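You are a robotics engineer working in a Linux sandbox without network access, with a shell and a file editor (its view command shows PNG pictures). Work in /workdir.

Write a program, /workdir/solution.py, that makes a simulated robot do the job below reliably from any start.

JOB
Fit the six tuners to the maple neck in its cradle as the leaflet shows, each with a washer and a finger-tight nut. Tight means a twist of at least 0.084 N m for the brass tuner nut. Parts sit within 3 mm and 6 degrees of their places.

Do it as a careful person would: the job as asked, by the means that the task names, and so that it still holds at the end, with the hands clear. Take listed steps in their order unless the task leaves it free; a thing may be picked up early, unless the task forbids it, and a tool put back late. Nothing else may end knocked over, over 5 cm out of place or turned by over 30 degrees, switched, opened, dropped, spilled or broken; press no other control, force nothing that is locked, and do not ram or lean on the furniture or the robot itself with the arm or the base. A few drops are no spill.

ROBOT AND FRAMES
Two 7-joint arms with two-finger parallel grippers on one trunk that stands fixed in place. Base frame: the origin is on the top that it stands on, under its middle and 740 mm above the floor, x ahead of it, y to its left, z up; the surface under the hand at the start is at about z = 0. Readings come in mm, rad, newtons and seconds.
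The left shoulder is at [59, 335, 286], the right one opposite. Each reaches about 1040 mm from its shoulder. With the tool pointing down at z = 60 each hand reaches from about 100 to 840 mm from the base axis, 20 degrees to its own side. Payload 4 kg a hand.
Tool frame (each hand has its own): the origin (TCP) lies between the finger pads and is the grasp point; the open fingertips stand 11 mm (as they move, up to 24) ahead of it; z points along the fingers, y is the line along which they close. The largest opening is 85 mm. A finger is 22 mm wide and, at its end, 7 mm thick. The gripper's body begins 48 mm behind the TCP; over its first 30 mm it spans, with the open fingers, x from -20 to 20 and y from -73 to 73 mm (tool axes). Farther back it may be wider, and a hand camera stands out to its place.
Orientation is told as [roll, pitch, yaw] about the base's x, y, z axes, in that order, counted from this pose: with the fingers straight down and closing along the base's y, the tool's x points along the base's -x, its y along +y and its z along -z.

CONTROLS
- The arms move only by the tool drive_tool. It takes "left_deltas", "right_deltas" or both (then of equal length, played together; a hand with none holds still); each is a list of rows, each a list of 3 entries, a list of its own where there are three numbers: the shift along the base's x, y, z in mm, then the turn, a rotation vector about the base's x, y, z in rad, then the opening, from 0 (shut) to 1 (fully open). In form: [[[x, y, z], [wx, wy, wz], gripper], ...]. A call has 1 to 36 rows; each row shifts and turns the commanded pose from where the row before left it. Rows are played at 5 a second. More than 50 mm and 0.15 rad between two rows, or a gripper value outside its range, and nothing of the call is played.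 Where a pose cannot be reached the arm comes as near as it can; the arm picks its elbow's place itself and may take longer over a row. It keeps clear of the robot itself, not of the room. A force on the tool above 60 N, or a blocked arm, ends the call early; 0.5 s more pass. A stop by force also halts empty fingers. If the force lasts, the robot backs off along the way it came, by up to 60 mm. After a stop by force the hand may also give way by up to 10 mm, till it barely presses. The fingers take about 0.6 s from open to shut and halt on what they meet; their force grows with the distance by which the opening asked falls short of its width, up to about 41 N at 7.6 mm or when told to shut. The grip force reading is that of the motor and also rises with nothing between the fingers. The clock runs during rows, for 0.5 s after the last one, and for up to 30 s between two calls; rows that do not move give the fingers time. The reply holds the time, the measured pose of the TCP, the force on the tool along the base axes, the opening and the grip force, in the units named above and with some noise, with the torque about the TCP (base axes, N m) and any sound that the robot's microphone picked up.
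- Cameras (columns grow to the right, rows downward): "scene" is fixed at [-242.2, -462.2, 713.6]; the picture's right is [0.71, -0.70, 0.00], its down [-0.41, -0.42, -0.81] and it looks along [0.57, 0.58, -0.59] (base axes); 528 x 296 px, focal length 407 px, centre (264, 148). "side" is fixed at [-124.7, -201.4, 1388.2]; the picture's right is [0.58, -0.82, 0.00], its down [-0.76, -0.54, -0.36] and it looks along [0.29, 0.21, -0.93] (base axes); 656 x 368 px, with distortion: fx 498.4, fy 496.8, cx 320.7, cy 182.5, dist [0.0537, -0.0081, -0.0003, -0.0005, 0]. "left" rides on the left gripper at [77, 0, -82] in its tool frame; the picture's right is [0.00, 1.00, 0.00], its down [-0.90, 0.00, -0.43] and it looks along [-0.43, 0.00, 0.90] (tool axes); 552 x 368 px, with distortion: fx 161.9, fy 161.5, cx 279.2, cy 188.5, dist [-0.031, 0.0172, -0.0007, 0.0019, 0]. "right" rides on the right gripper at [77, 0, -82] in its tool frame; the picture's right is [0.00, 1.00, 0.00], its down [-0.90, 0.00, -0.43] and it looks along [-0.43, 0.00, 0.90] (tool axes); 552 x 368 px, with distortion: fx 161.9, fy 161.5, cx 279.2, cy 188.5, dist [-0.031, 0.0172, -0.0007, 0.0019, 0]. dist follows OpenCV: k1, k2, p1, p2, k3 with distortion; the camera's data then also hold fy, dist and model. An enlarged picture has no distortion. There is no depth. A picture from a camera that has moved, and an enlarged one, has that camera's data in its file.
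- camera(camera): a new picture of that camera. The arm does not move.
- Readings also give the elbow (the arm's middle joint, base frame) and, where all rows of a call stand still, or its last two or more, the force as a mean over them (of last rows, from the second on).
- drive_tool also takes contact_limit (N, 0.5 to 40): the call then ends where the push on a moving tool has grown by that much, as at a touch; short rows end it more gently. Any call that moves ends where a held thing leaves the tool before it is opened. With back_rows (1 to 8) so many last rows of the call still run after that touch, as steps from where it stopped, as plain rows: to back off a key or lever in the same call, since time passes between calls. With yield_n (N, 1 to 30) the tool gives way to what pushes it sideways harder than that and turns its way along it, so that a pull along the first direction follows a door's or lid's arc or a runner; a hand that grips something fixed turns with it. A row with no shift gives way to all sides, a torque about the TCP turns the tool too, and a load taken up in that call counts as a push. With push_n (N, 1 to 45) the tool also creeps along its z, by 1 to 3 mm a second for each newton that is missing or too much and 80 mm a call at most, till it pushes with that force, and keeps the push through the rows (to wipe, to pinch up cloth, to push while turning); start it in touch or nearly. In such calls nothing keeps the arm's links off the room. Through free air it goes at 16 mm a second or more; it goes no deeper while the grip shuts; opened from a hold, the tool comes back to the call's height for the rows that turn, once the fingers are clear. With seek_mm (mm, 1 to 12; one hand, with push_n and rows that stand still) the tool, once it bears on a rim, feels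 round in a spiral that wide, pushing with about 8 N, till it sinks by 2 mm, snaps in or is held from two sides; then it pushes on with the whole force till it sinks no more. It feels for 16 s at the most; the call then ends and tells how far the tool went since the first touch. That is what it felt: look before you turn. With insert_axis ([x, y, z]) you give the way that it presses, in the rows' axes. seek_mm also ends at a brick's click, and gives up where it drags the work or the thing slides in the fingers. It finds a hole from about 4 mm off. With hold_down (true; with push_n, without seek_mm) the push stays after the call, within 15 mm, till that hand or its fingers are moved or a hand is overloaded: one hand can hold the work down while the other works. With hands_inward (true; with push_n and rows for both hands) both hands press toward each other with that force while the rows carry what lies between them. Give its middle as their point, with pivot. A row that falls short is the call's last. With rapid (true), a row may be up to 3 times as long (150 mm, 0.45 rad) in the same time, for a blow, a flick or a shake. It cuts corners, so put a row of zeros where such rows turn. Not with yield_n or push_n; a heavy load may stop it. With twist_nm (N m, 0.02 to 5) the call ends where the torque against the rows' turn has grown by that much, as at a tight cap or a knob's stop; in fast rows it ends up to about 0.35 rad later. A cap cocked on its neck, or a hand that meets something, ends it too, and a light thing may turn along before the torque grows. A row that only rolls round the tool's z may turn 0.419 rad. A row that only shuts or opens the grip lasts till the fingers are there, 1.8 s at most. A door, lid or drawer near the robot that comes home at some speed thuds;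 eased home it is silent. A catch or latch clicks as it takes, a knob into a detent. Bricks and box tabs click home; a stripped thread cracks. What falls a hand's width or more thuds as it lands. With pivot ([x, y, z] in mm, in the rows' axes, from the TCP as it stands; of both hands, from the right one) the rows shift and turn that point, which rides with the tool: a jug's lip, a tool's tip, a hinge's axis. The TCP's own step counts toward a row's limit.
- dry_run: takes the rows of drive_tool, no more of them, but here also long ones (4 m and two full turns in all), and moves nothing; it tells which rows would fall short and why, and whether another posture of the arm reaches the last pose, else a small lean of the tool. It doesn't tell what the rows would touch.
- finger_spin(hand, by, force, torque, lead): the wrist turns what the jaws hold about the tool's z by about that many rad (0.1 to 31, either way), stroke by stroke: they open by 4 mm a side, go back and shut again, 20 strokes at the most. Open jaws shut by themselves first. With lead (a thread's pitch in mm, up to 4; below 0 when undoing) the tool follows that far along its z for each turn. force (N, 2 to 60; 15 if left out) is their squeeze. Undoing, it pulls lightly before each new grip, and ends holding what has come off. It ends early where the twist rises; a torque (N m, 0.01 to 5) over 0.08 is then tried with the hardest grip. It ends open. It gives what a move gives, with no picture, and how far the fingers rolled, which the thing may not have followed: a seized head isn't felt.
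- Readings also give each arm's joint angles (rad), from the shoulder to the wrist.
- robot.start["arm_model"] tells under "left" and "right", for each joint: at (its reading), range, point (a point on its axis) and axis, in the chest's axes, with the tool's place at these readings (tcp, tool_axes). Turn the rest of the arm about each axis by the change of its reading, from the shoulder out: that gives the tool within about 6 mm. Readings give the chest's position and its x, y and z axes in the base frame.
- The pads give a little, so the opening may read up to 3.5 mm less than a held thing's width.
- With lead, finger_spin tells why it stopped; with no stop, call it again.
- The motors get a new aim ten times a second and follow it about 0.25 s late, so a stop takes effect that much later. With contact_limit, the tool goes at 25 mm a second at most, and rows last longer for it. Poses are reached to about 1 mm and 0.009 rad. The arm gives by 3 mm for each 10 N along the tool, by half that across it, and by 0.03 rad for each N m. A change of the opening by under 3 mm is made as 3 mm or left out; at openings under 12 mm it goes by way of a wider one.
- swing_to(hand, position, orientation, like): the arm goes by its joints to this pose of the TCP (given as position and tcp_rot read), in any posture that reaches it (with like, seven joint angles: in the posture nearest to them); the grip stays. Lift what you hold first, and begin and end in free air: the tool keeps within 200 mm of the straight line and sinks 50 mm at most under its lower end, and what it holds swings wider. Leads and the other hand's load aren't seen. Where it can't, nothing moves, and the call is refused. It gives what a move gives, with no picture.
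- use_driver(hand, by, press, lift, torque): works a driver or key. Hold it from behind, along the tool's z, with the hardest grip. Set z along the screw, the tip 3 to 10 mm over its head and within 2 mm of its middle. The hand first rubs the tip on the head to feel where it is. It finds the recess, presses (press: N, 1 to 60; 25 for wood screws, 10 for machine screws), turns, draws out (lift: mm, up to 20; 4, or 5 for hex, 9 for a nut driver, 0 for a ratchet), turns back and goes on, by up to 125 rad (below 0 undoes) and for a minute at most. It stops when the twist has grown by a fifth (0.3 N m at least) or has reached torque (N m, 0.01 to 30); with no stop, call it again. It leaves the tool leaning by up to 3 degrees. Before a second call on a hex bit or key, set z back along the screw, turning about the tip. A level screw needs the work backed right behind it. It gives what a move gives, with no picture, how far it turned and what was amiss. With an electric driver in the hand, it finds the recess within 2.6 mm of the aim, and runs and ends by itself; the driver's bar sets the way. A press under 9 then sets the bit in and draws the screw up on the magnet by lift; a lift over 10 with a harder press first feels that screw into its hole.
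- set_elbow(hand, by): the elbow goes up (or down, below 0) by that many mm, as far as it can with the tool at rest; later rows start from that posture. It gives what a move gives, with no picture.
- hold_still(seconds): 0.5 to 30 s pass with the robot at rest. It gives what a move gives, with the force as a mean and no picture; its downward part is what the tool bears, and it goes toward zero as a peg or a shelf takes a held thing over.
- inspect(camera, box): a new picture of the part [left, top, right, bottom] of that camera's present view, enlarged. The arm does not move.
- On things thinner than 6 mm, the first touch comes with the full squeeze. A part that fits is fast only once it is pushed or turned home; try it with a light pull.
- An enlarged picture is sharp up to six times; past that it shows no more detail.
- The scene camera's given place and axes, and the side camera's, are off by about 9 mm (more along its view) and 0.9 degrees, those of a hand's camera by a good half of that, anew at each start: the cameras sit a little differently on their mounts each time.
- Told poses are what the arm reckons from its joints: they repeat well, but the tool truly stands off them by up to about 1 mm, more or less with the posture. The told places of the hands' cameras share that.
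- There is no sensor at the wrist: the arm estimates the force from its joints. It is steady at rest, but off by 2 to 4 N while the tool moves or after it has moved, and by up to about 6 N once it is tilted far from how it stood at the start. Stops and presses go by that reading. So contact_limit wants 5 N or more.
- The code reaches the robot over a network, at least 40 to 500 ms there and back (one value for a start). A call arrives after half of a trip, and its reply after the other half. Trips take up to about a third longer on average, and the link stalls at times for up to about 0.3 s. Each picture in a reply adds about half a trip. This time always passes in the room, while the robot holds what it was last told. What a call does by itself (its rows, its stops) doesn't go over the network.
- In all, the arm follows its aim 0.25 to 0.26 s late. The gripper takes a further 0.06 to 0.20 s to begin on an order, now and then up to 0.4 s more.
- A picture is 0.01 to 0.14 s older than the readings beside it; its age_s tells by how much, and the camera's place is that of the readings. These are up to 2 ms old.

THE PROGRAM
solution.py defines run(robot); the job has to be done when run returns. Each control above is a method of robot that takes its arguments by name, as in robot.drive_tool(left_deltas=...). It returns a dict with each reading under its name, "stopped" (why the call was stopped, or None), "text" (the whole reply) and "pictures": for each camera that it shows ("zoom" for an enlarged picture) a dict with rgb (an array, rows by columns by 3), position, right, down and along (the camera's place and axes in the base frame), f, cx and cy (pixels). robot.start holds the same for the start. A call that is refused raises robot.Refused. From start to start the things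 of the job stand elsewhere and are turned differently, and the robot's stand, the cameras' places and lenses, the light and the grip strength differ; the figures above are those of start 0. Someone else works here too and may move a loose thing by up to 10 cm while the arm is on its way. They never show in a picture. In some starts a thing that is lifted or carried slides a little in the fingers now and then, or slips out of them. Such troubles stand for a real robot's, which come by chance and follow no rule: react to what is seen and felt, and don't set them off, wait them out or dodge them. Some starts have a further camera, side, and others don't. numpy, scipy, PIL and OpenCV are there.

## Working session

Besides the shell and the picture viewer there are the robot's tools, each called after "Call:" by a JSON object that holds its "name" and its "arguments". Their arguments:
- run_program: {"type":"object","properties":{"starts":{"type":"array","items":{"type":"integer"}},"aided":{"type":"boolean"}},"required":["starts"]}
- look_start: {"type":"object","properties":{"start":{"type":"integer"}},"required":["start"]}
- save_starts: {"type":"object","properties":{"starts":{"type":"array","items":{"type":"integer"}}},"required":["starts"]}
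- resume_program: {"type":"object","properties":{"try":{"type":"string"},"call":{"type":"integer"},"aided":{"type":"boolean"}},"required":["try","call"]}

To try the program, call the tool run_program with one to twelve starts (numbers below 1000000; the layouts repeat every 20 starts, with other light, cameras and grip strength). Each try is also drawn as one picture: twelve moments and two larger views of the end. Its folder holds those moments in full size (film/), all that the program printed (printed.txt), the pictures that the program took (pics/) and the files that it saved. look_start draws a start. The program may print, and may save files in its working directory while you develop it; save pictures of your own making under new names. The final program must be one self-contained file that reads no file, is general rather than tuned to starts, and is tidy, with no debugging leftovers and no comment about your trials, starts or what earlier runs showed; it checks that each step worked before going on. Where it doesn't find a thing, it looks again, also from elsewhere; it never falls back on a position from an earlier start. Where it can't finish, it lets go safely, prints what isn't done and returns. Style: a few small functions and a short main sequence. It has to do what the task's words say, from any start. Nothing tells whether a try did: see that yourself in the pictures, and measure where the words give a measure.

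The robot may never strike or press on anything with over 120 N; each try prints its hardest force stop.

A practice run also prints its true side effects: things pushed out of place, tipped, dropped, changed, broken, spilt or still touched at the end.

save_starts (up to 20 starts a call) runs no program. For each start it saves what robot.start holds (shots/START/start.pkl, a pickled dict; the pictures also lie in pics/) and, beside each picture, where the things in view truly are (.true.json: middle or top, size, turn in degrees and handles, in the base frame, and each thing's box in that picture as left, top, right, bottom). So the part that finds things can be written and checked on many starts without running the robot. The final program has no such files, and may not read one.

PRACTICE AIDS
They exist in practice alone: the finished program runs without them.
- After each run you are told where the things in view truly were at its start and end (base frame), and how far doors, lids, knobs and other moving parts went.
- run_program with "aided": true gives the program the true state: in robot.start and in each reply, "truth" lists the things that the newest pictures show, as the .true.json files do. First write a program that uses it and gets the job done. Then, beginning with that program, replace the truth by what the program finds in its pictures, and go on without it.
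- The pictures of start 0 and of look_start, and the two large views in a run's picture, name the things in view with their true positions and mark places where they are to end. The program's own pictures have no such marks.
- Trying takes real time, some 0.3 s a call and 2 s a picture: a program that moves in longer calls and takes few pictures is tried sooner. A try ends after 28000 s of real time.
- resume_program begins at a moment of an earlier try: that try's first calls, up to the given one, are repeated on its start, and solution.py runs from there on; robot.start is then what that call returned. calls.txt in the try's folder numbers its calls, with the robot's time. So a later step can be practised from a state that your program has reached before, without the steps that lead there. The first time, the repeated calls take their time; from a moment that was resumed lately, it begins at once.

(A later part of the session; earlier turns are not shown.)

View /workdir/view/a.png

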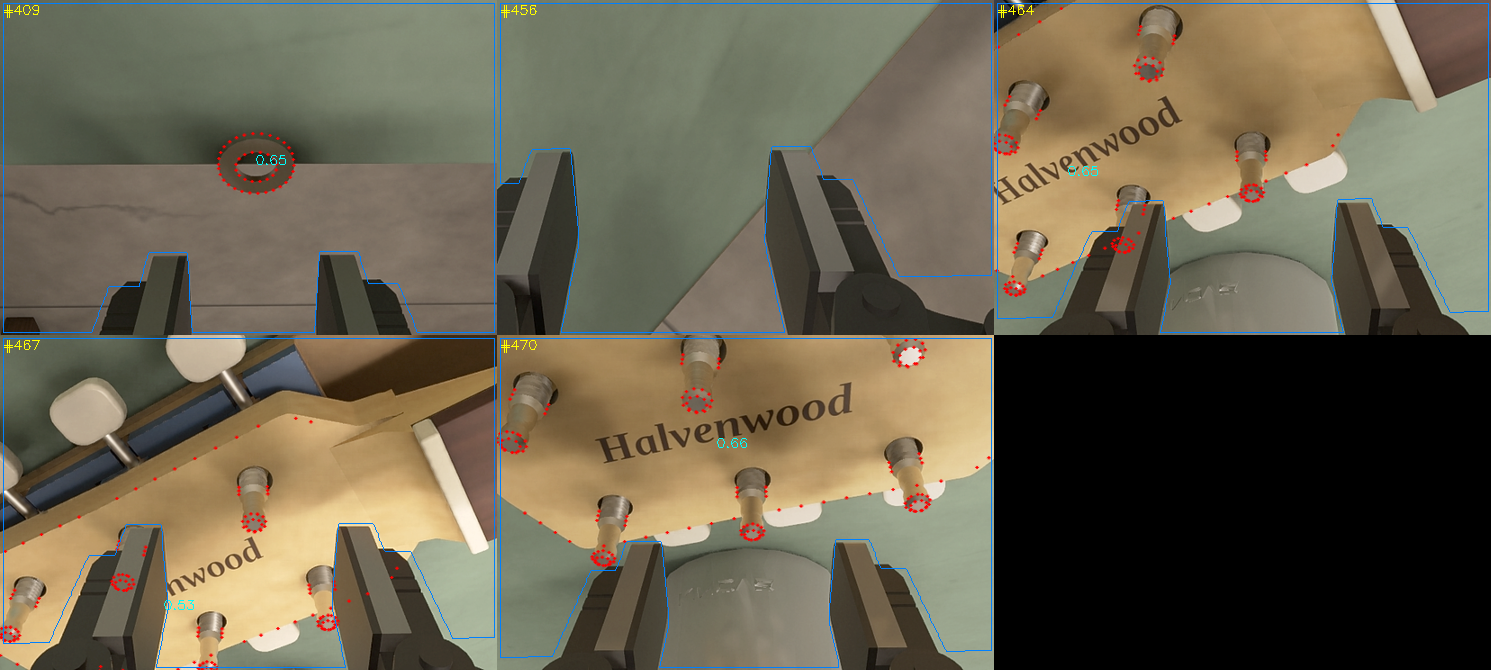

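```bash
cd /workdir; wc -l src/*.py; cat src/a_head.py src/b_shapes.py
```

```text
   59 src/a_head.py
  169 src/b_shapes.py
  123 src/c_vision.py
  266 src/d_arm.py
  159 src/e_bench.py
  120 src/f_find.py
  207 src/g_tuners.py
  149 src/h_neck.py
  144 src/i_rings.py
  161 src/j_strays.py
  116 src/k_tighten.py
   26 src/m_main.py
 1699 total
"""Fits six tuners to a guitar neck: tuners into the nest, neck over the posts, washers, nuts.

Lengths are in mm, angles in rad, and poses are 4 x 4 matrices in the base frame. Things are found
by laying the edges of their shapes over the pictures of the hand cameras.
"""
import itertools
from collections import namedtuple
from contextlib import suppress

import cv2
import numpy as np
from numpy.linalg import inv, norm
from scipy import fft, ndimage
from scipy.sparse.csgraph import dijkstra
from scipy.spatial import KDTree
from scipy.spatial.transform import Rotation

DEG = np.pi / 180
UP = np.array([0., 0., 1.])


class Trouble(Exception):
    """A step did not work out."""


# ---------------------------------------------------------------- poses

def pose(x=0., y=0., z=0., yaw=0., pitch=0., roll=0.):
    matrix = np.eye(4)
    matrix[:3, :3] = Rotation.from_euler('xyz', [roll, pitch, yaw]).as_matrix()
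    matrix[:3, 3] = x, y, z
    return matrix


def place(frame, points):
    return np.asarray(points, float) @ frame[:3, :3].T + frame[:3, 3]


def moved(frame, by):
    return pose(*by) @ frame


def yaw_of(frame):
    return np.arctan2(-frame[0, 1], frame[1, 1])


def turn_between(a, b):
    return Rotation.from_matrix(b[:3, :3] @ a[:3, :3].T).as_rotvec()


def lean(frame):
    """The angle between a pose's z axis and the vertical."""
    return np.arccos(np.clip(frame[2, 2], -1, 1))


def apart(a, b):
    """Distance between two poses, seen from above."""
    return norm(a[:2, 3] - b[:2, 3])


# ---------------------------------------------------------------- shapes
# A shape takes the eye's place in its own frame and gives its edges: pairs of close points.

def line(*corners, step=2.5):
    edges = []
    for a, b in zip(np.array(corners[:-1], float), np.array(corners[1:], float)):
        count = max(1, round(norm(b - a) / step))
        at = a + np.outer((np.arange(count) + 1) / (count + 1), b - a)
        edges.append(np.stack([at, at + .1 * (b - a) / norm(b - a)], 1))
    return np.concatenate(edges)


def flat(corners, z, step=2.5):
    return line(*[(x, y, z) for x, y in corners], step=step)


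def ring(x, y, z, radius, count=16, stretch=1., squareness=2.):
    angle = (np.arange(count)[:, None] + [.5, .51]) * 2 * np.pi / count
    cos, sin = np.cos(angle), np.sin(angle)
    radius = radius / (abs(cos) ** squareness + abs(sin) ** squareness) ** (1 / squareness)
    return np.stack([x + radius * cos, y + stretch * radius * sin, z + 0 * angle], -1)


def rod(a, b, radius, eye):
    side = np.cross(np.subtract(b, a), eye - a)
    side *= radius / norm(side)
    return np.concatenate([line(a + side, b + side), line(a - side, b - side)])


def slab(x, y, low, high, radius, bevel=0., stretch=1., squareness=2.):
    """Points on a rounded, upright solid."""
    layers = (low, radius - bevel), (low + bevel, radius), (high - bevel, radius), (high, radius - bevel)
    return np.concatenate([ring(x, y, z, size, 48, stretch, squareness)[:, 0] for z, size in layers])


def silhouette(points, eye, step=2.5):
    """The outline of a convex solid."""
    ahead = points.mean(0) - eye
    seen = (points - eye) @ np.linalg.svd(ahead[None])[2][1:].T / ((points - eye) @ ahead)[:, None]
    hull = cv2.convexHull(np.float32(1e5 * seen), returnPoints=False).ravel()
    corners = points[np.r_[hull, hull[0]]]
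    run = np.r_[0, np.cumsum(norm(np.diff(corners, axis=0), axis=1))]
    at = np.arange(step / 2, run[-1], step)[:, None] + [0, .1]
    return np.stack([np.interp(at, run, column) for column in corners.T], -1)


def both_sides(edges, axis):
    return np.concatenate([edges, edges * np.where(np.arange(3) == axis, -1, 1)])


def finger_shape(eye):
    """The open fingers and the palm, in the tool frame."""
    side = [(10.93, y, z) for y, z in ((44.3, 0), (44.3, -27.03), (49.54, -27.03), (49.54, 7.23), (44.3, 7.23))]
    return both_sides(np.concatenate([
        line(*side[:2], step=4), line(*side[1:3], step=1.3), line(*side[2:4], step=3), line(*side[3:], step=1.7),
        line((7.6, 55.77, -16), (7.6, 55.77, -26)),
        line((-10.93, 42.85, 4), (-10.93, 42.85, -26), step=3),
        line((6, 42.85, 10.4), (-6, 42.85, 10.4), step=3),
        line((10.15, 8, -49.17), (10.15, 14.5, -49.17), step=1.1)]), 1)


def nest_shape(eye):
    """The top of the blue nest; the origin is at its middle."""
    corners = [(0, -67.5), (43, -67.5)]
    for y in (-42, 0, 42):
        corners += [(43, y - 7.9), (35.5, y - 7.9), (35.5, y - 11), (12.5, y - 11), (12.5, y + 11),
                    (35.5, y + 11), (35.5, y - 1.1), (43, y - 1.1)]
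    return both_sides(flat(corners + [(43, 69.5), (0, 69.5)], 0, 5), 0)


TREBLE, BASS = 1, -1  # the side of the post that the shaft lies on
SEATS = {(side, row): pose(-22 * side, 1.5 + 42 * row, -6, np.pi * (side == TREBLE))
         for side in (TREBLE, BASS) for row in (-1, 0, 1)}  # the tuners' poses in the nest
KEY = slab(35.2, 6, 3.1, 7.9, 8.83, .8, 1.205, 3.1)
HOUSING = slab(2, 1.5, 0, 11, 10.8, 1.3, .972, 20)
LID = flat([(12.2, -8.9), (12.2, 11.9), (-7.4, 11.9), (-7.4, -8.9), (12.2, -8.9)], 11, 3.5)
KNOB = slab(0, 0, 42.6, 44.7, 3, 1)
MIDDLE = 16, 0, 15


def tuner_body(side):
    """Key, shaft and housing; the origin is under the post and x points to the key."""
    def shape(eye):
        eye = eye * [1, side, 1]
        return np.concatenate([silhouette(KEY, eye), silhouette(HOUSING, eye, 6), LID,
                               rod((15, 6, 5.6), (26, 6, 5.6), 2.25, eye)]) * [1, side, 1]
    return shape


def post_shape(eye):
    return np.concatenate([silhouette(KNOB, eye, 1.7), ring(0, 0, 44.7, 2, 8), rod((0, 0, 26), (0, 0, 33), 4, eye)])


def tuner_shape(side):
    def shape(eye):
        return np.concatenate([tuner_body(side)(eye), post_shape(eye), rod((0, 0, 13), (0, 0, 21), 4.5, eye)])
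    return shape


def fallen_shape(side, face):
    """The key, the glints on the rods, and the side of the housing at y = face, if that is up."""
    def shape(eye):
        eye = eye * [1, side, 1]
        edges = [silhouette(KEY, eye, 3), rod((0, 0, 13), (0, 0, 22), 1.9, eye),
                 rod((0, 0, 23), (0, 0, 33), 3.7, eye), rod((0, 0, 34), (0, 0, 43), 1.7, eye)]
        if face:
            edges += [rod((14, 6, 5.6), (26, 6, 5.6), 1.3, eye),
                      line(*[(x, face, z) for x, z in ((-7.8, .8), (12, .8), (12, 10.2), (-7.8, 10.2), (-7.8, .8))])]
        else:
            edges += [line((13, -4, .8), (13, -8.5, .8), (13, -8.5, 10.2), (13, 11.5, 10.2), step=2)]
        return np.concatenate(edges) * [1, side, 1]
    return shape


def resting(side, pitch, roll, twist):
    """The pose of a tuner that has come to rest at these angles, in degrees, with its middle over the origin."""
    frame = pose(pitch=pitch * DEG, roll=side * roll * DEG) @ pose(yaw=side * twist * DEG)
    lowest = place(frame, np.concatenate([KEY, HOUSING, KNOB]) * [1, side, 1])[:, 2].min()
    return moved(frame, -np.r_[place(frame, MIDDLE)[:2], lowest])


HOLES = [(x, y) for y in (-42, 0, 42) for x in (-22, 22)]


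def head_shape(eye):
    """The face of the headstock; the origin is amid the holes and y points to the tip."""
    outline = flat([(28, -68), (37, -59), (36.7, 2), (39, 73), (29, 81), (-12, 71), (-39, 61),
                    (-36.7, 2), (-37, -59), (-28, -68)], 0, 8)
    return np.concatenate([outline] + [ring(x, y, 0, 5.1, 12) for x, y in HOLES])


def posts_shape(eye):
    """The headstock with the posts through it."""
    feet = [np.array([x, y, -25.]) for x, y in HOLES]
    return np.concatenate([head_shape(eye)[:-6 * 12]] + [post_shape(eye - foot) + foot for foot in feet])


def neck_shape(eye):
    sides = both_sides(line((21.5, -92, 14), (27.5, -537, 14), step=10), 0)
    dots = [ring(0, y, 14, 3, 8) for y in (-175.5, -234.5, -287, -334)]
    return np.concatenate([head_shape(eye), sides] + dots)


WASHER = slab(0, 0, -1.6, 0, 8)  # the origin is on the top face, as for the nut
NUT = np.array([(7.5 * np.cos(a), 7.5 * np.sin(a), z) for z in (0, -6) for a in np.arange(7) * 60 * DEG])


def washer_shape(eye):
    return np.concatenate([silhouette(WASHER, eye, 1.8), ring(0, 0, 0, 4.35)])


def nut_shape(eye):
    return np.concatenate([silhouette(NUT, eye, 2.5), line(*NUT[:7]), ring(0, 0, 0, 4.35)])


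def edge_shape(eye):
    """A straight edge along y, on either side of a washer."""
    return both_sides(line((0, 10, 0), (0, 32, 0), step=1.5), 1)


def long_edge_shape(eye):
    return line((0, -60, 0), (0, 60, 0))


def rack_shape(eye):
    """The six washers and six nuts on their pegs; the origin is amid them."""
    pegs = itertools.product(((-21, 0, 8), (21, 4.4, 6.9)), range(-100, 101, 40))
    return np.concatenate([ring(x, y, z, radius, 10) for (x, z, rim), y in pegs for radius in (rim, 4.35)])
```

```bash
cd /workdir; cat src/c_vision.py src/d_arm.py
```

```text
# ---------------------------------------------------------------- seeing

FAINT = .05  # an edge this steep, in log brightness per pixel, counts half
Sighting = namedtuple('Sighting', 'score pose shape')


def score_of(sighting):
    return sighting.score


def camera_pose(picture):
    matrix = pose(*picture['position'])
    axes = np.column_stack([picture['right'], picture['down'], picture['along']])
    matrix[:3, :3] = Rotation.from_matrix(axes).as_matrix()
    return matrix


class View:
    """An undistorted picture with the pose of its camera."""

    def __init__(self, picture, camera):
        self.camera = camera
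        self.focal, self.centre = picture['f'], np.array([picture['cx'], picture['cy']]) - .5
        self.image = np.log(picture['rgb'].astype(np.float32) + 20)
        self.free = np.pad(np.ones(np.subtract(self.image.shape[:2], 6), np.uint8), 3)

    def hide(self, frame, *spans):
        """Leaves out what lies behind a box."""
        corners = self.pixels(frame, list(itertools.product(*spans))).astype(np.int32)
        cv2.fillConvexPoly(self.free, cv2.convexHull(corners), 0)

    def eye(self, frame):
        return place(inv(frame), self.camera[:3, 3])

    def pixels(self, frame, points):
        ahead = place(inv(self.camera) @ frame, points)
        return self.centre + self.focal * ahead[..., :2] / np.maximum(ahead[..., 2:], 1)

    def shows(self, pixels):
        cells = np.clip(pixels, 0, np.subtract(self.free.shape[::-1], 1)).astype(int)
        return self.free[cells[..., 1], cells[..., 0]] > 0

    def colours(self, pixels):
        return cv2.remap(self.image, pixels.astype(np.float32), None, cv2.INTER_LINEAR,
                         borderMode=cv2.BORDER_REPLICATE)


def edge_field(view, frame, ticks):
    """Edges on the frame's xy plane, as complex numbers of twice their normal's angle."""
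    fine = np.add.outer(ticks, np.array([-.25, .25]) * (ticks[1] - ticks[0])).ravel()
    pixels = view.pixels(frame, np.stack(np.meshgrid(fine, fine, 0.), -1)[:, :, 0])
    image = cv2.resize(view.colours(pixels), (len(ticks),) * 2, interpolation=cv2.INTER_AREA)
    slope = (cv2.Sobel(image, -1, 1, 0) + 1j * cv2.Sobel(image, -1, 0, 1)) / 8
    field = (slope ** 2).sum(2) * view.shows(pixels[::2, ::2])
    return ndimage.gaussian_filter(field / (abs(field) + FAINT ** 2), .7).astype(np.complex64)


def search(view, guesses, frame, reach, count=1):
    """Slides each guess (shape, pose) over the frame's xy plane; gives the best matches."""
    eye, outlines = view.eye(frame), []
    grain = max(.7, min(1.3, reach / 25))
    for shape, guess in guesses:
        edges = place(inv(frame) @ guess, shape(view.eye(guess)))
        outlines.append((eye + (edges - eye) * eye[2] / (eye[2] - edges[..., 2:]))[..., :2])
    size = fft.next_fast_len(2 * int((reach + max(abs(o).max() for o in outlines)) / grain) + 4)
    ticks = (np.arange(size) - size // 2) * grain
    field = fft.fft2(edge_field(view, frame, ticks))
    best, winner = np.zeros((size, size)), np.zeros((size, size), int)
    for index, outline in enumerate(outlines):
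        stamp = np.zeros((size, size), np.complex64)
        cells = np.round(outline[:, 0] / grain).astype(int)
        normal = (outline[:, 1] - outline[:, 0]) @ [1j, -1]
        np.add.at(stamp, (cells[:, 1], cells[:, 0]), (normal / abs(normal)) ** 2 / len(cells))
        score = fft.ifft2(field * fft.fft2(stamp).conj()).real
        winner[score > best] = index
        best = np.maximum(best, score)
    best[np.hypot(*np.meshgrid(ticks, ticks)) > reach] = 0
    rows, columns = np.nonzero((best == ndimage.maximum_filter(best, int(12 / grain))) & (best > 0))
    found = []
    for i in np.argsort(-best[rows, columns])[:count]:
        shape, guess = guesses[winner[rows[i], columns[i]]]
        shift = frame[:3, :2] @ ticks[[columns[i], rows[i]]]
        found.append(Sighting(best[rows[i], columns[i]], moved(guess, shift), shape))
    return found


def nearby_edges(view, pixels, blur):
    """For each edge of a shape: its normal, the way to the picture's edge and how clear that is."""
    along = pixels[:, 1] - pixels[:, 0]
    along /= norm(along, axis=1, keepdims=True) + 1e-9
    normal = along[:, ::-1] * [-1, 1]
    steps = np.arange(-np.ceil(3 * blur) - 1, np.ceil(3 * blur) + 1.1, .5)
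    across = pixels[:, :1] + normal[:, None] * steps[:, None]
    profiles = np.array([view.colours(across + k * along[:, None]) for k in (-1.5, 0, 1.5)])
    slope = ((profiles[:, :, 2:] - profiles[:, :, :-2]).mean(0) ** 2).sum(2)
    askew = ((profiles[2] - profiles[0])[:, 2:-2] ** 2).sum(2)
    peak = (slope[:, 1:-1] >= slope[:, :-2]) & (slope[:, 1:-1] > slope[:, 2:])
    strength = slope[:, 1:-1] / (slope[:, 1:-1] + askew / 4 + FAINT ** 2)
    weight = peak * strength ** 2 * np.exp(-.5 * (steps[2:-2] / blur) ** 2)
    offset = weight @ steps[2:-2] / (weight.sum(1) + 1e-9)
    return normal, offset, weight.max(1) * view.shows(pixels[:, 0])


def fit(view, shape, start, spread, slack=1.5):
    """Refines a pose; spread tells how far x, y, z, yaw, pitch and roll may be off."""
    change, probes = np.zeros(6), np.diag([.1, .1, .1, .001, .001, .001])
    middle = place(start, shape(view.eye(start))[:, 0].mean(0))
    scale = view.focal / norm(middle - view.camera[:3, 3])
    sharp = max(1., .2 * scale)
    for blur in np.r_[np.geomspace(max(slack * scale, sharp), sharp, 8), [sharp] * 3]:
        frame = start @ pose(*change)
        edges = shape(view.eye(frame))
        pixels = view.pixels(frame, edges)
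        normal, offset, weight = nearby_edges(view, pixels, blur)
        shifts = [view.pixels(start @ pose(*change + p), edges[:, 0]) - pixels[:, 0] for p in probes]
        slopes = (np.array(shifts) * normal).sum(2).T / probes.diagonal() * spread
        weighted = slopes.T * weight / blur ** 2
        change = spread * np.linalg.solve(weighted @ slopes + np.eye(6), weighted @ (
            offset + slopes @ (change / np.maximum(spread, 1e-9))))
    score = weight.sum() / max(view.shows(pixels[:, 0]).sum(), .6 * len(weight))
    return Sighting(score, start @ pose(*change), shape)


# ---------------------------------------------------------------- the arms

FULL = 85.      # widest opening
WRIST = 310.    # the wrist joint lies this far behind the TCP
UPPER_ARM, FOREARM = 421., 315.
CRUISE = 112.   # a TCP this high clears everything on the mat
FLIP = pose(pitch=np.pi)
HEADINGS = np.arange(24) * 15 * DEG
HULL = np.array([  # balls round the hand: x, y, z, radius
    (0, 30, -45, 22), (0, -30, -45, 22), (0, 0, -90, 45), (84, 0, -92, 32),
    (35, 0, -165, 55), (0, 0, -230, 50), (0, 0, -300, 55)], float)


def fingertips(width):
    """How far the fingertips lie ahead of the TCP."""
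    return np.sqrt(56.5 ** 2 - (width / 2 - 5.5) ** 2) - 32.5


def tool(tip, heading, tilt=0., width=11.):
    """The pose with the fingertips at tip. The camera looks along heading; tilt leans the wrist that way."""
    return pose(*tip, heading, tilt) @ FLIP @ pose(z=-fingertips(width))


def tilt_of(frame):
    return np.arcsin(frame[2, 0])


def straight(a, b, stride=40.):
    shift, turn = b[:3, 3] - a[:3, 3], turn_between(a, b)
    count = int(max(norm(shift) / stride, norm(turn) / .13)) + 1
    path = []
    for share in np.arange(1, count + 1) / count:
        path.append(moved(a, share * shift))
        path[-1][:3, :3] = Rotation.from_rotvec(share * turn).as_matrix() @ a[:3, :3]
    return path


def hide_hand(view, hand, width):
    gap, tip = width / 2, fingertips(width)
    for side in (-1, 1):
        view.hide(hand, (-11.5, 11.5), (side * gap, side * (gap + 7.5)), (tip - 3, tip - 38))
        view.hide(hand, (-9, 9), (side * (gap + 1), side * (gap + 14)), (tip - 11, tip - 45))
        view.hide(hand, (-14, 14), (side * (gap + 1), side * 70), (tip - 42, -70))
    view.hide(hand, (-20, 20), (-70, 70), (-48, -70))


class Arm:
    """One arm with its gripper and its camera."""

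    def __init__(self, bench, side):
        self.bench, self.side, start = bench, side, bench.robot.start
        self.model, self.lens = start['arm_model'][side], start['pictures'][side]
        self.joints = np.add(start['chest position'], self.model['point'])
        self.shoulder = np.r_[self.joints[0, :2], self.joints[1, 2]]
        self.mount = inv(self.pose) @ camera_pose(self.lens)
        self.home, self.aim, self.opening = self.pose, self.pose, FULL
        self.outward = np.sign(self.shoulder[1])

    def reading(self, name):
        return self.bench.readings[f'{self.side}_{name}']

    @property
    def pose(self):
        return pose(*self.reading('position'), *self.reading('tcp_rot')[::-1]) @ FLIP

    @property
    def width(self):
        return self.reading('gripper_width')

    def rows(self, path):
        return [[list(b[:3, 3] - a[:3, 3]), list(turn_between(a, b)), self.opening / FULL]
                for a, b in zip([self.aim] + path, path)]

    def polar(self, frame):
        """The wrist's distance and bearing from the foot, the height, the heading off that bearing, tilt and roll."""
        x, y, _ = place(frame, (0, 0, -WRIST)) - self.shoulder
        bearing, heading = np.arctan2(y, x), np.arctan2(-frame[1, 0], -frame[0, 0])
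        return np.array([np.hypot(x, y), bearing, frame[2, 3], (heading - bearing) % (2 * np.pi),
                         tilt_of(frame), np.arctan2(frame[2, 1], -frame[2, 2])])

    def unpolar(self, distance, bearing, height, heading=np.pi, tilt=0., roll=0.):
        frame = pose(0, 0, 0, bearing + heading, tilt, roll) @ FLIP
        wrist = self.shoulder[:2] + distance * np.array([np.cos(bearing), np.sin(bearing)])
        return moved(frame, (*wrist + WRIST * frame[:2, 2], height))

    def strain(self, frame):
        """By how many mm a pose is out of reach or too near to something; 0 if it is fine."""
        distance, bearing, _, heading, *_ = self.polar(frame)
        height = place(frame, (0, 0, -WRIST))[2] - self.shoulder[2]
        reach = np.hypot(distance, height)
        folded = np.clip((reach ** 2 + FOREARM ** 2 - UPPER_ARM ** 2) / (2 * reach * FOREARM), -1, 1)
        forearm = pose(yaw=bearing, pitch=np.arccos(folded) - np.arctan2(height, distance))
        _, sideways, upward = frame[:3, 2] @ forearm[:3, :3]
        bent_back = 100 * (upward + .1 - .4 * abs(sideways))  # there the wrist would flip over
        twisted = 100 * (abs(heading - np.pi) - 165 * DEG)
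        balls = place(frame, HULL[:, :3])
        gap = min(np.minimum(self.bench.gaps(balls), balls[:, 2]) - HULL[:, 3])
        return sum(max(0, over) for over in (252 - reach, reach - 720, 170 - distance, bent_back, twisted, -gap))

    def arc(self, a, b, bulge):
        """The steps from a to b, both given as polar, that go round the arm's foot."""
        half = min(abs(b[1] - a[1]) / 2, 1.3)
        for count in itertools.count(1):
            path = []
            for share in np.linspace(0, 1, count + 1):
                at = a + share * (b - a)
                chord = at[0] * np.cos(half) / np.cos((2 * share - 1) * half)
                at[0] = max(chord, min(a[0], b[0], 260)) + bulge * np.sin(np.pi * share)
                path.append(self.unpolar(*at))
            if all(norm((v - u)[:3, 3]) < 45 and norm(turn_between(u, v)) < .14 for u, v in zip(path, path[1:])):
                return path[1:]

    def way(self, start, goal):
        """A way up, over everything and down to goal. If need be, the hand goes upright in between."""
        ways = []
        for height, bulge in itertools.product((CRUISE, 160, 220, 280), (0, 90)):
            a, b = (self.polar(moved(end, UP * max(0, height - end[2, 3]))) for end in (start, goal))
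            over = self.arc(a, b, bulge)
            if height > CRUISE and norm([a[4:], b[4:]]) > .1:
                first, last = np.r_[a[:4], 0, 0], np.r_[b[:4], 0, 0]
                upright = self.arc(a, first, 0) + self.arc(first, last, bulge) + self.arc(last, b, 0)
                over = min(over, upright, key=self.strain_along)
            ways.append((self.strain_along(over), straight(start, self.unpolar(*a)) + over + straight(over[-1], goal)))
            if ways[-1][0] == 0:
                break
        return min(ways, key=lambda way: way[0])[1]

    def strain_along(self, path):
        return sum(map(self.strain, path))

    def may_reach(self, *stops):
        return not any(self.strain(stop) or self.strain(moved(stop, UP * max(0, CRUISE - stop[2, 3])))
                       for stop in stops)

    def reaches(self, *stops, then=()):
        """Whether the hand can travel to these poses in turn; the robot is asked, too."""
        if not self.may_reach(*stops):
            return False
        self.bench.use(self)
        while not self.rehearse([self.way(a, b) for a, b in zip((self.aim, *stops), stops)] + [then]):
            if not self.wound_up(.5):
                return False
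            self.unwind()
        return True

    def rehearse(self, ways):
        path = [step for way in ways for step in way[::-(len(way) * len(ways) // 34 + 1)][::-1]]
        with suppress(Trouble):
            reply = self.bench.call('dry_run', **{f'{self.side}_deltas': self.rows(path)})
            return not any('short' in name for name in reply)
        return False

    def travel(self, goal):
        """Goes up, over everything and down to goal; straight there if that is nearly overhead."""
        if self.miss(moved(goal, UP * (self.aim - goal)[2, 3])) > 6:
            above = moved(goal, UP * max(0, CRUISE - goal[2, 3]))
            self.drive(self.way(self.aim, above))
            if self.wound_up() or self.miss(above) > 6:
                self.unwind()
                self.drive(self.way(self.aim, above))
            if self.miss(above) > 12:
                raise Trouble(f'the {self.side} hand did not get to its place')
        if self.miss(goal) > 1.4:
            self.move(goal)

    def wound_up(self, limit=2.):
        """Whether the shoulder is near its end, or the upper arm or forearm is rolled past limit."""
        return (np.abs(self.reading('joint angles')[:5:2]) > (2.5, limit, limit)).any()

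    def pose_at(self, angles):
        """Where the tool is at these joint angles."""
        frame = np.eye(4)
        for point, axis, turn in zip(self.joints, self.model['axis'], angles - self.model['at']):
            spin = pose(*point)
            spin[:3, :3] = Rotation.from_rotvec(np.multiply(axis, turn)).as_matrix()
            frame = frame @ spin @ pose(*-point)
        return frame @ self.home

    def swing(self, angles):
        goal = self.pose_at(angles)
        self.bench.readings = self.bench.call(
            'swing_to', hand=self.side, position=list(goal[:3, 3]), like=list(angles),
            orientation=list(Rotation.from_matrix((goal @ FLIP)[:3, :3]).as_euler('xyz')))
        self.aim = self.pose
        print('   ', self.reading('joint angles'), self.miss(goal))  #D

    def unwind(self):
        """Swings to a plain posture in small steps, well out to the side where there is room for it."""
        bearing = self.outward * 80 * DEG
        plain = np.array([-bearing, .4, 0, 1.4, 0, 1.35, 0])
        for stride in (.5, .4, .3):
            print('UNWIND', self.reading('joint angles'))  #D
            self.drive(self.way(self.aim, self.unpolar(480, bearing, 280)))
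            wound = np.array(self.reading('joint angles'))
            for angles in np.linspace(wound, plain, int(abs(plain - wound).max() / stride) + 2)[1:]:
                with suppress(Trouble):
                    self.swing(angles)
            if not self.wound_up(.5):
                return
        raise Trouble(f'the {self.side} arm cannot be unwound')

    def miss(self, goal):
        """How far the hand is off a pose; 0.01 rad count as 1 mm."""
        return max(norm((goal - self.pose)[:3, 3]), 100 * norm(turn_between(self.pose, goal)))

    def move(self, goal, stride=40.):
        self.drive(straight(self.aim, goal, stride))
        self.settle(goal)

    def settle(self, goal):
        """Makes up for a small lag; a large one means that the arm was held up."""
        if self.miss(goal) > 12:
            raise Trouble(f'the {self.side} hand did not get to its place')
        if self.miss(goal) > 1.4:
            self.aim = self.pose
            self.drive(straight(self.aim, goal))

    def drive(self, path, **options):
        return self.bench.drive({self: path}, **options)

    def feel(self, goal, limit=7):
        """Goes slowly to goal, or till it meets something; gives how far short of goal it ends."""
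        self.drive(straight(self.aim, goal, 1.4), contact_limit=limit)
        return norm((self.pose - goal)[:3, 3])

    def grip(self, opening):
        self.opening = opening
        self.drive([self.aim])

    def rise(self, by):
        self.move(moved(self.aim, UP * by))

    def view(self, point, size):
        """An enlarged picture that shows size mm round point."""
        camera, lens = self.pose @ self.mount, self.lens
        ahead = place(inv(camera), point)
        frame = np.array(lens['rgb'].shape[1::-1])
        half = np.clip(lens['f'] * size / 2 / ahead[2] / frame[1], 1 / 12, 1 / 2) * frame
        middle = np.clip(lens['f'] * ahead[:2] / ahead[2] + (lens['cx'], lens['cy']), half, frame - half)
        view = View(self.picture([*middle - half, *middle + half]), camera)
        hide_hand(view, self.pose, self.width)
        return view

    def picture(self, box):
        return self.bench.call('inspect', camera=self.side, box=[int(b) for b in box])['pictures']['zoom']

    def calibrate(self):
        """Finds how the camera truly sits, from the look of the open fingers."""
        x, y = self.lens['cx'], self.lens['cy']
        view = View(self.picture([x - 135, y - 1, x + 135, y + 179]), np.eye(4))
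        to_camera = inv(self.mount)

        def shape(eye):
            return place(to_camera, finger_shape(eye))

        starts = [search(view, [(shape, pose(z=z))], pose(z=95), 14)[0] for z in range(-24, 26, 2)]
        best = max((fit(view, shape, start.pose, np.array([4, 4, 4, .012, .012, .012]), 2)
                    for start in sorted(starts, key=score_of)[-6:]), key=score_of)
        if best.score > .75:
            self.mount = self.mount @ inv(best.pose)
        return best.score > .75

    def park(self, distance=330.):
        self.travel(self.unpolar(distance, self.outward * 65 * DEG, 230))
```

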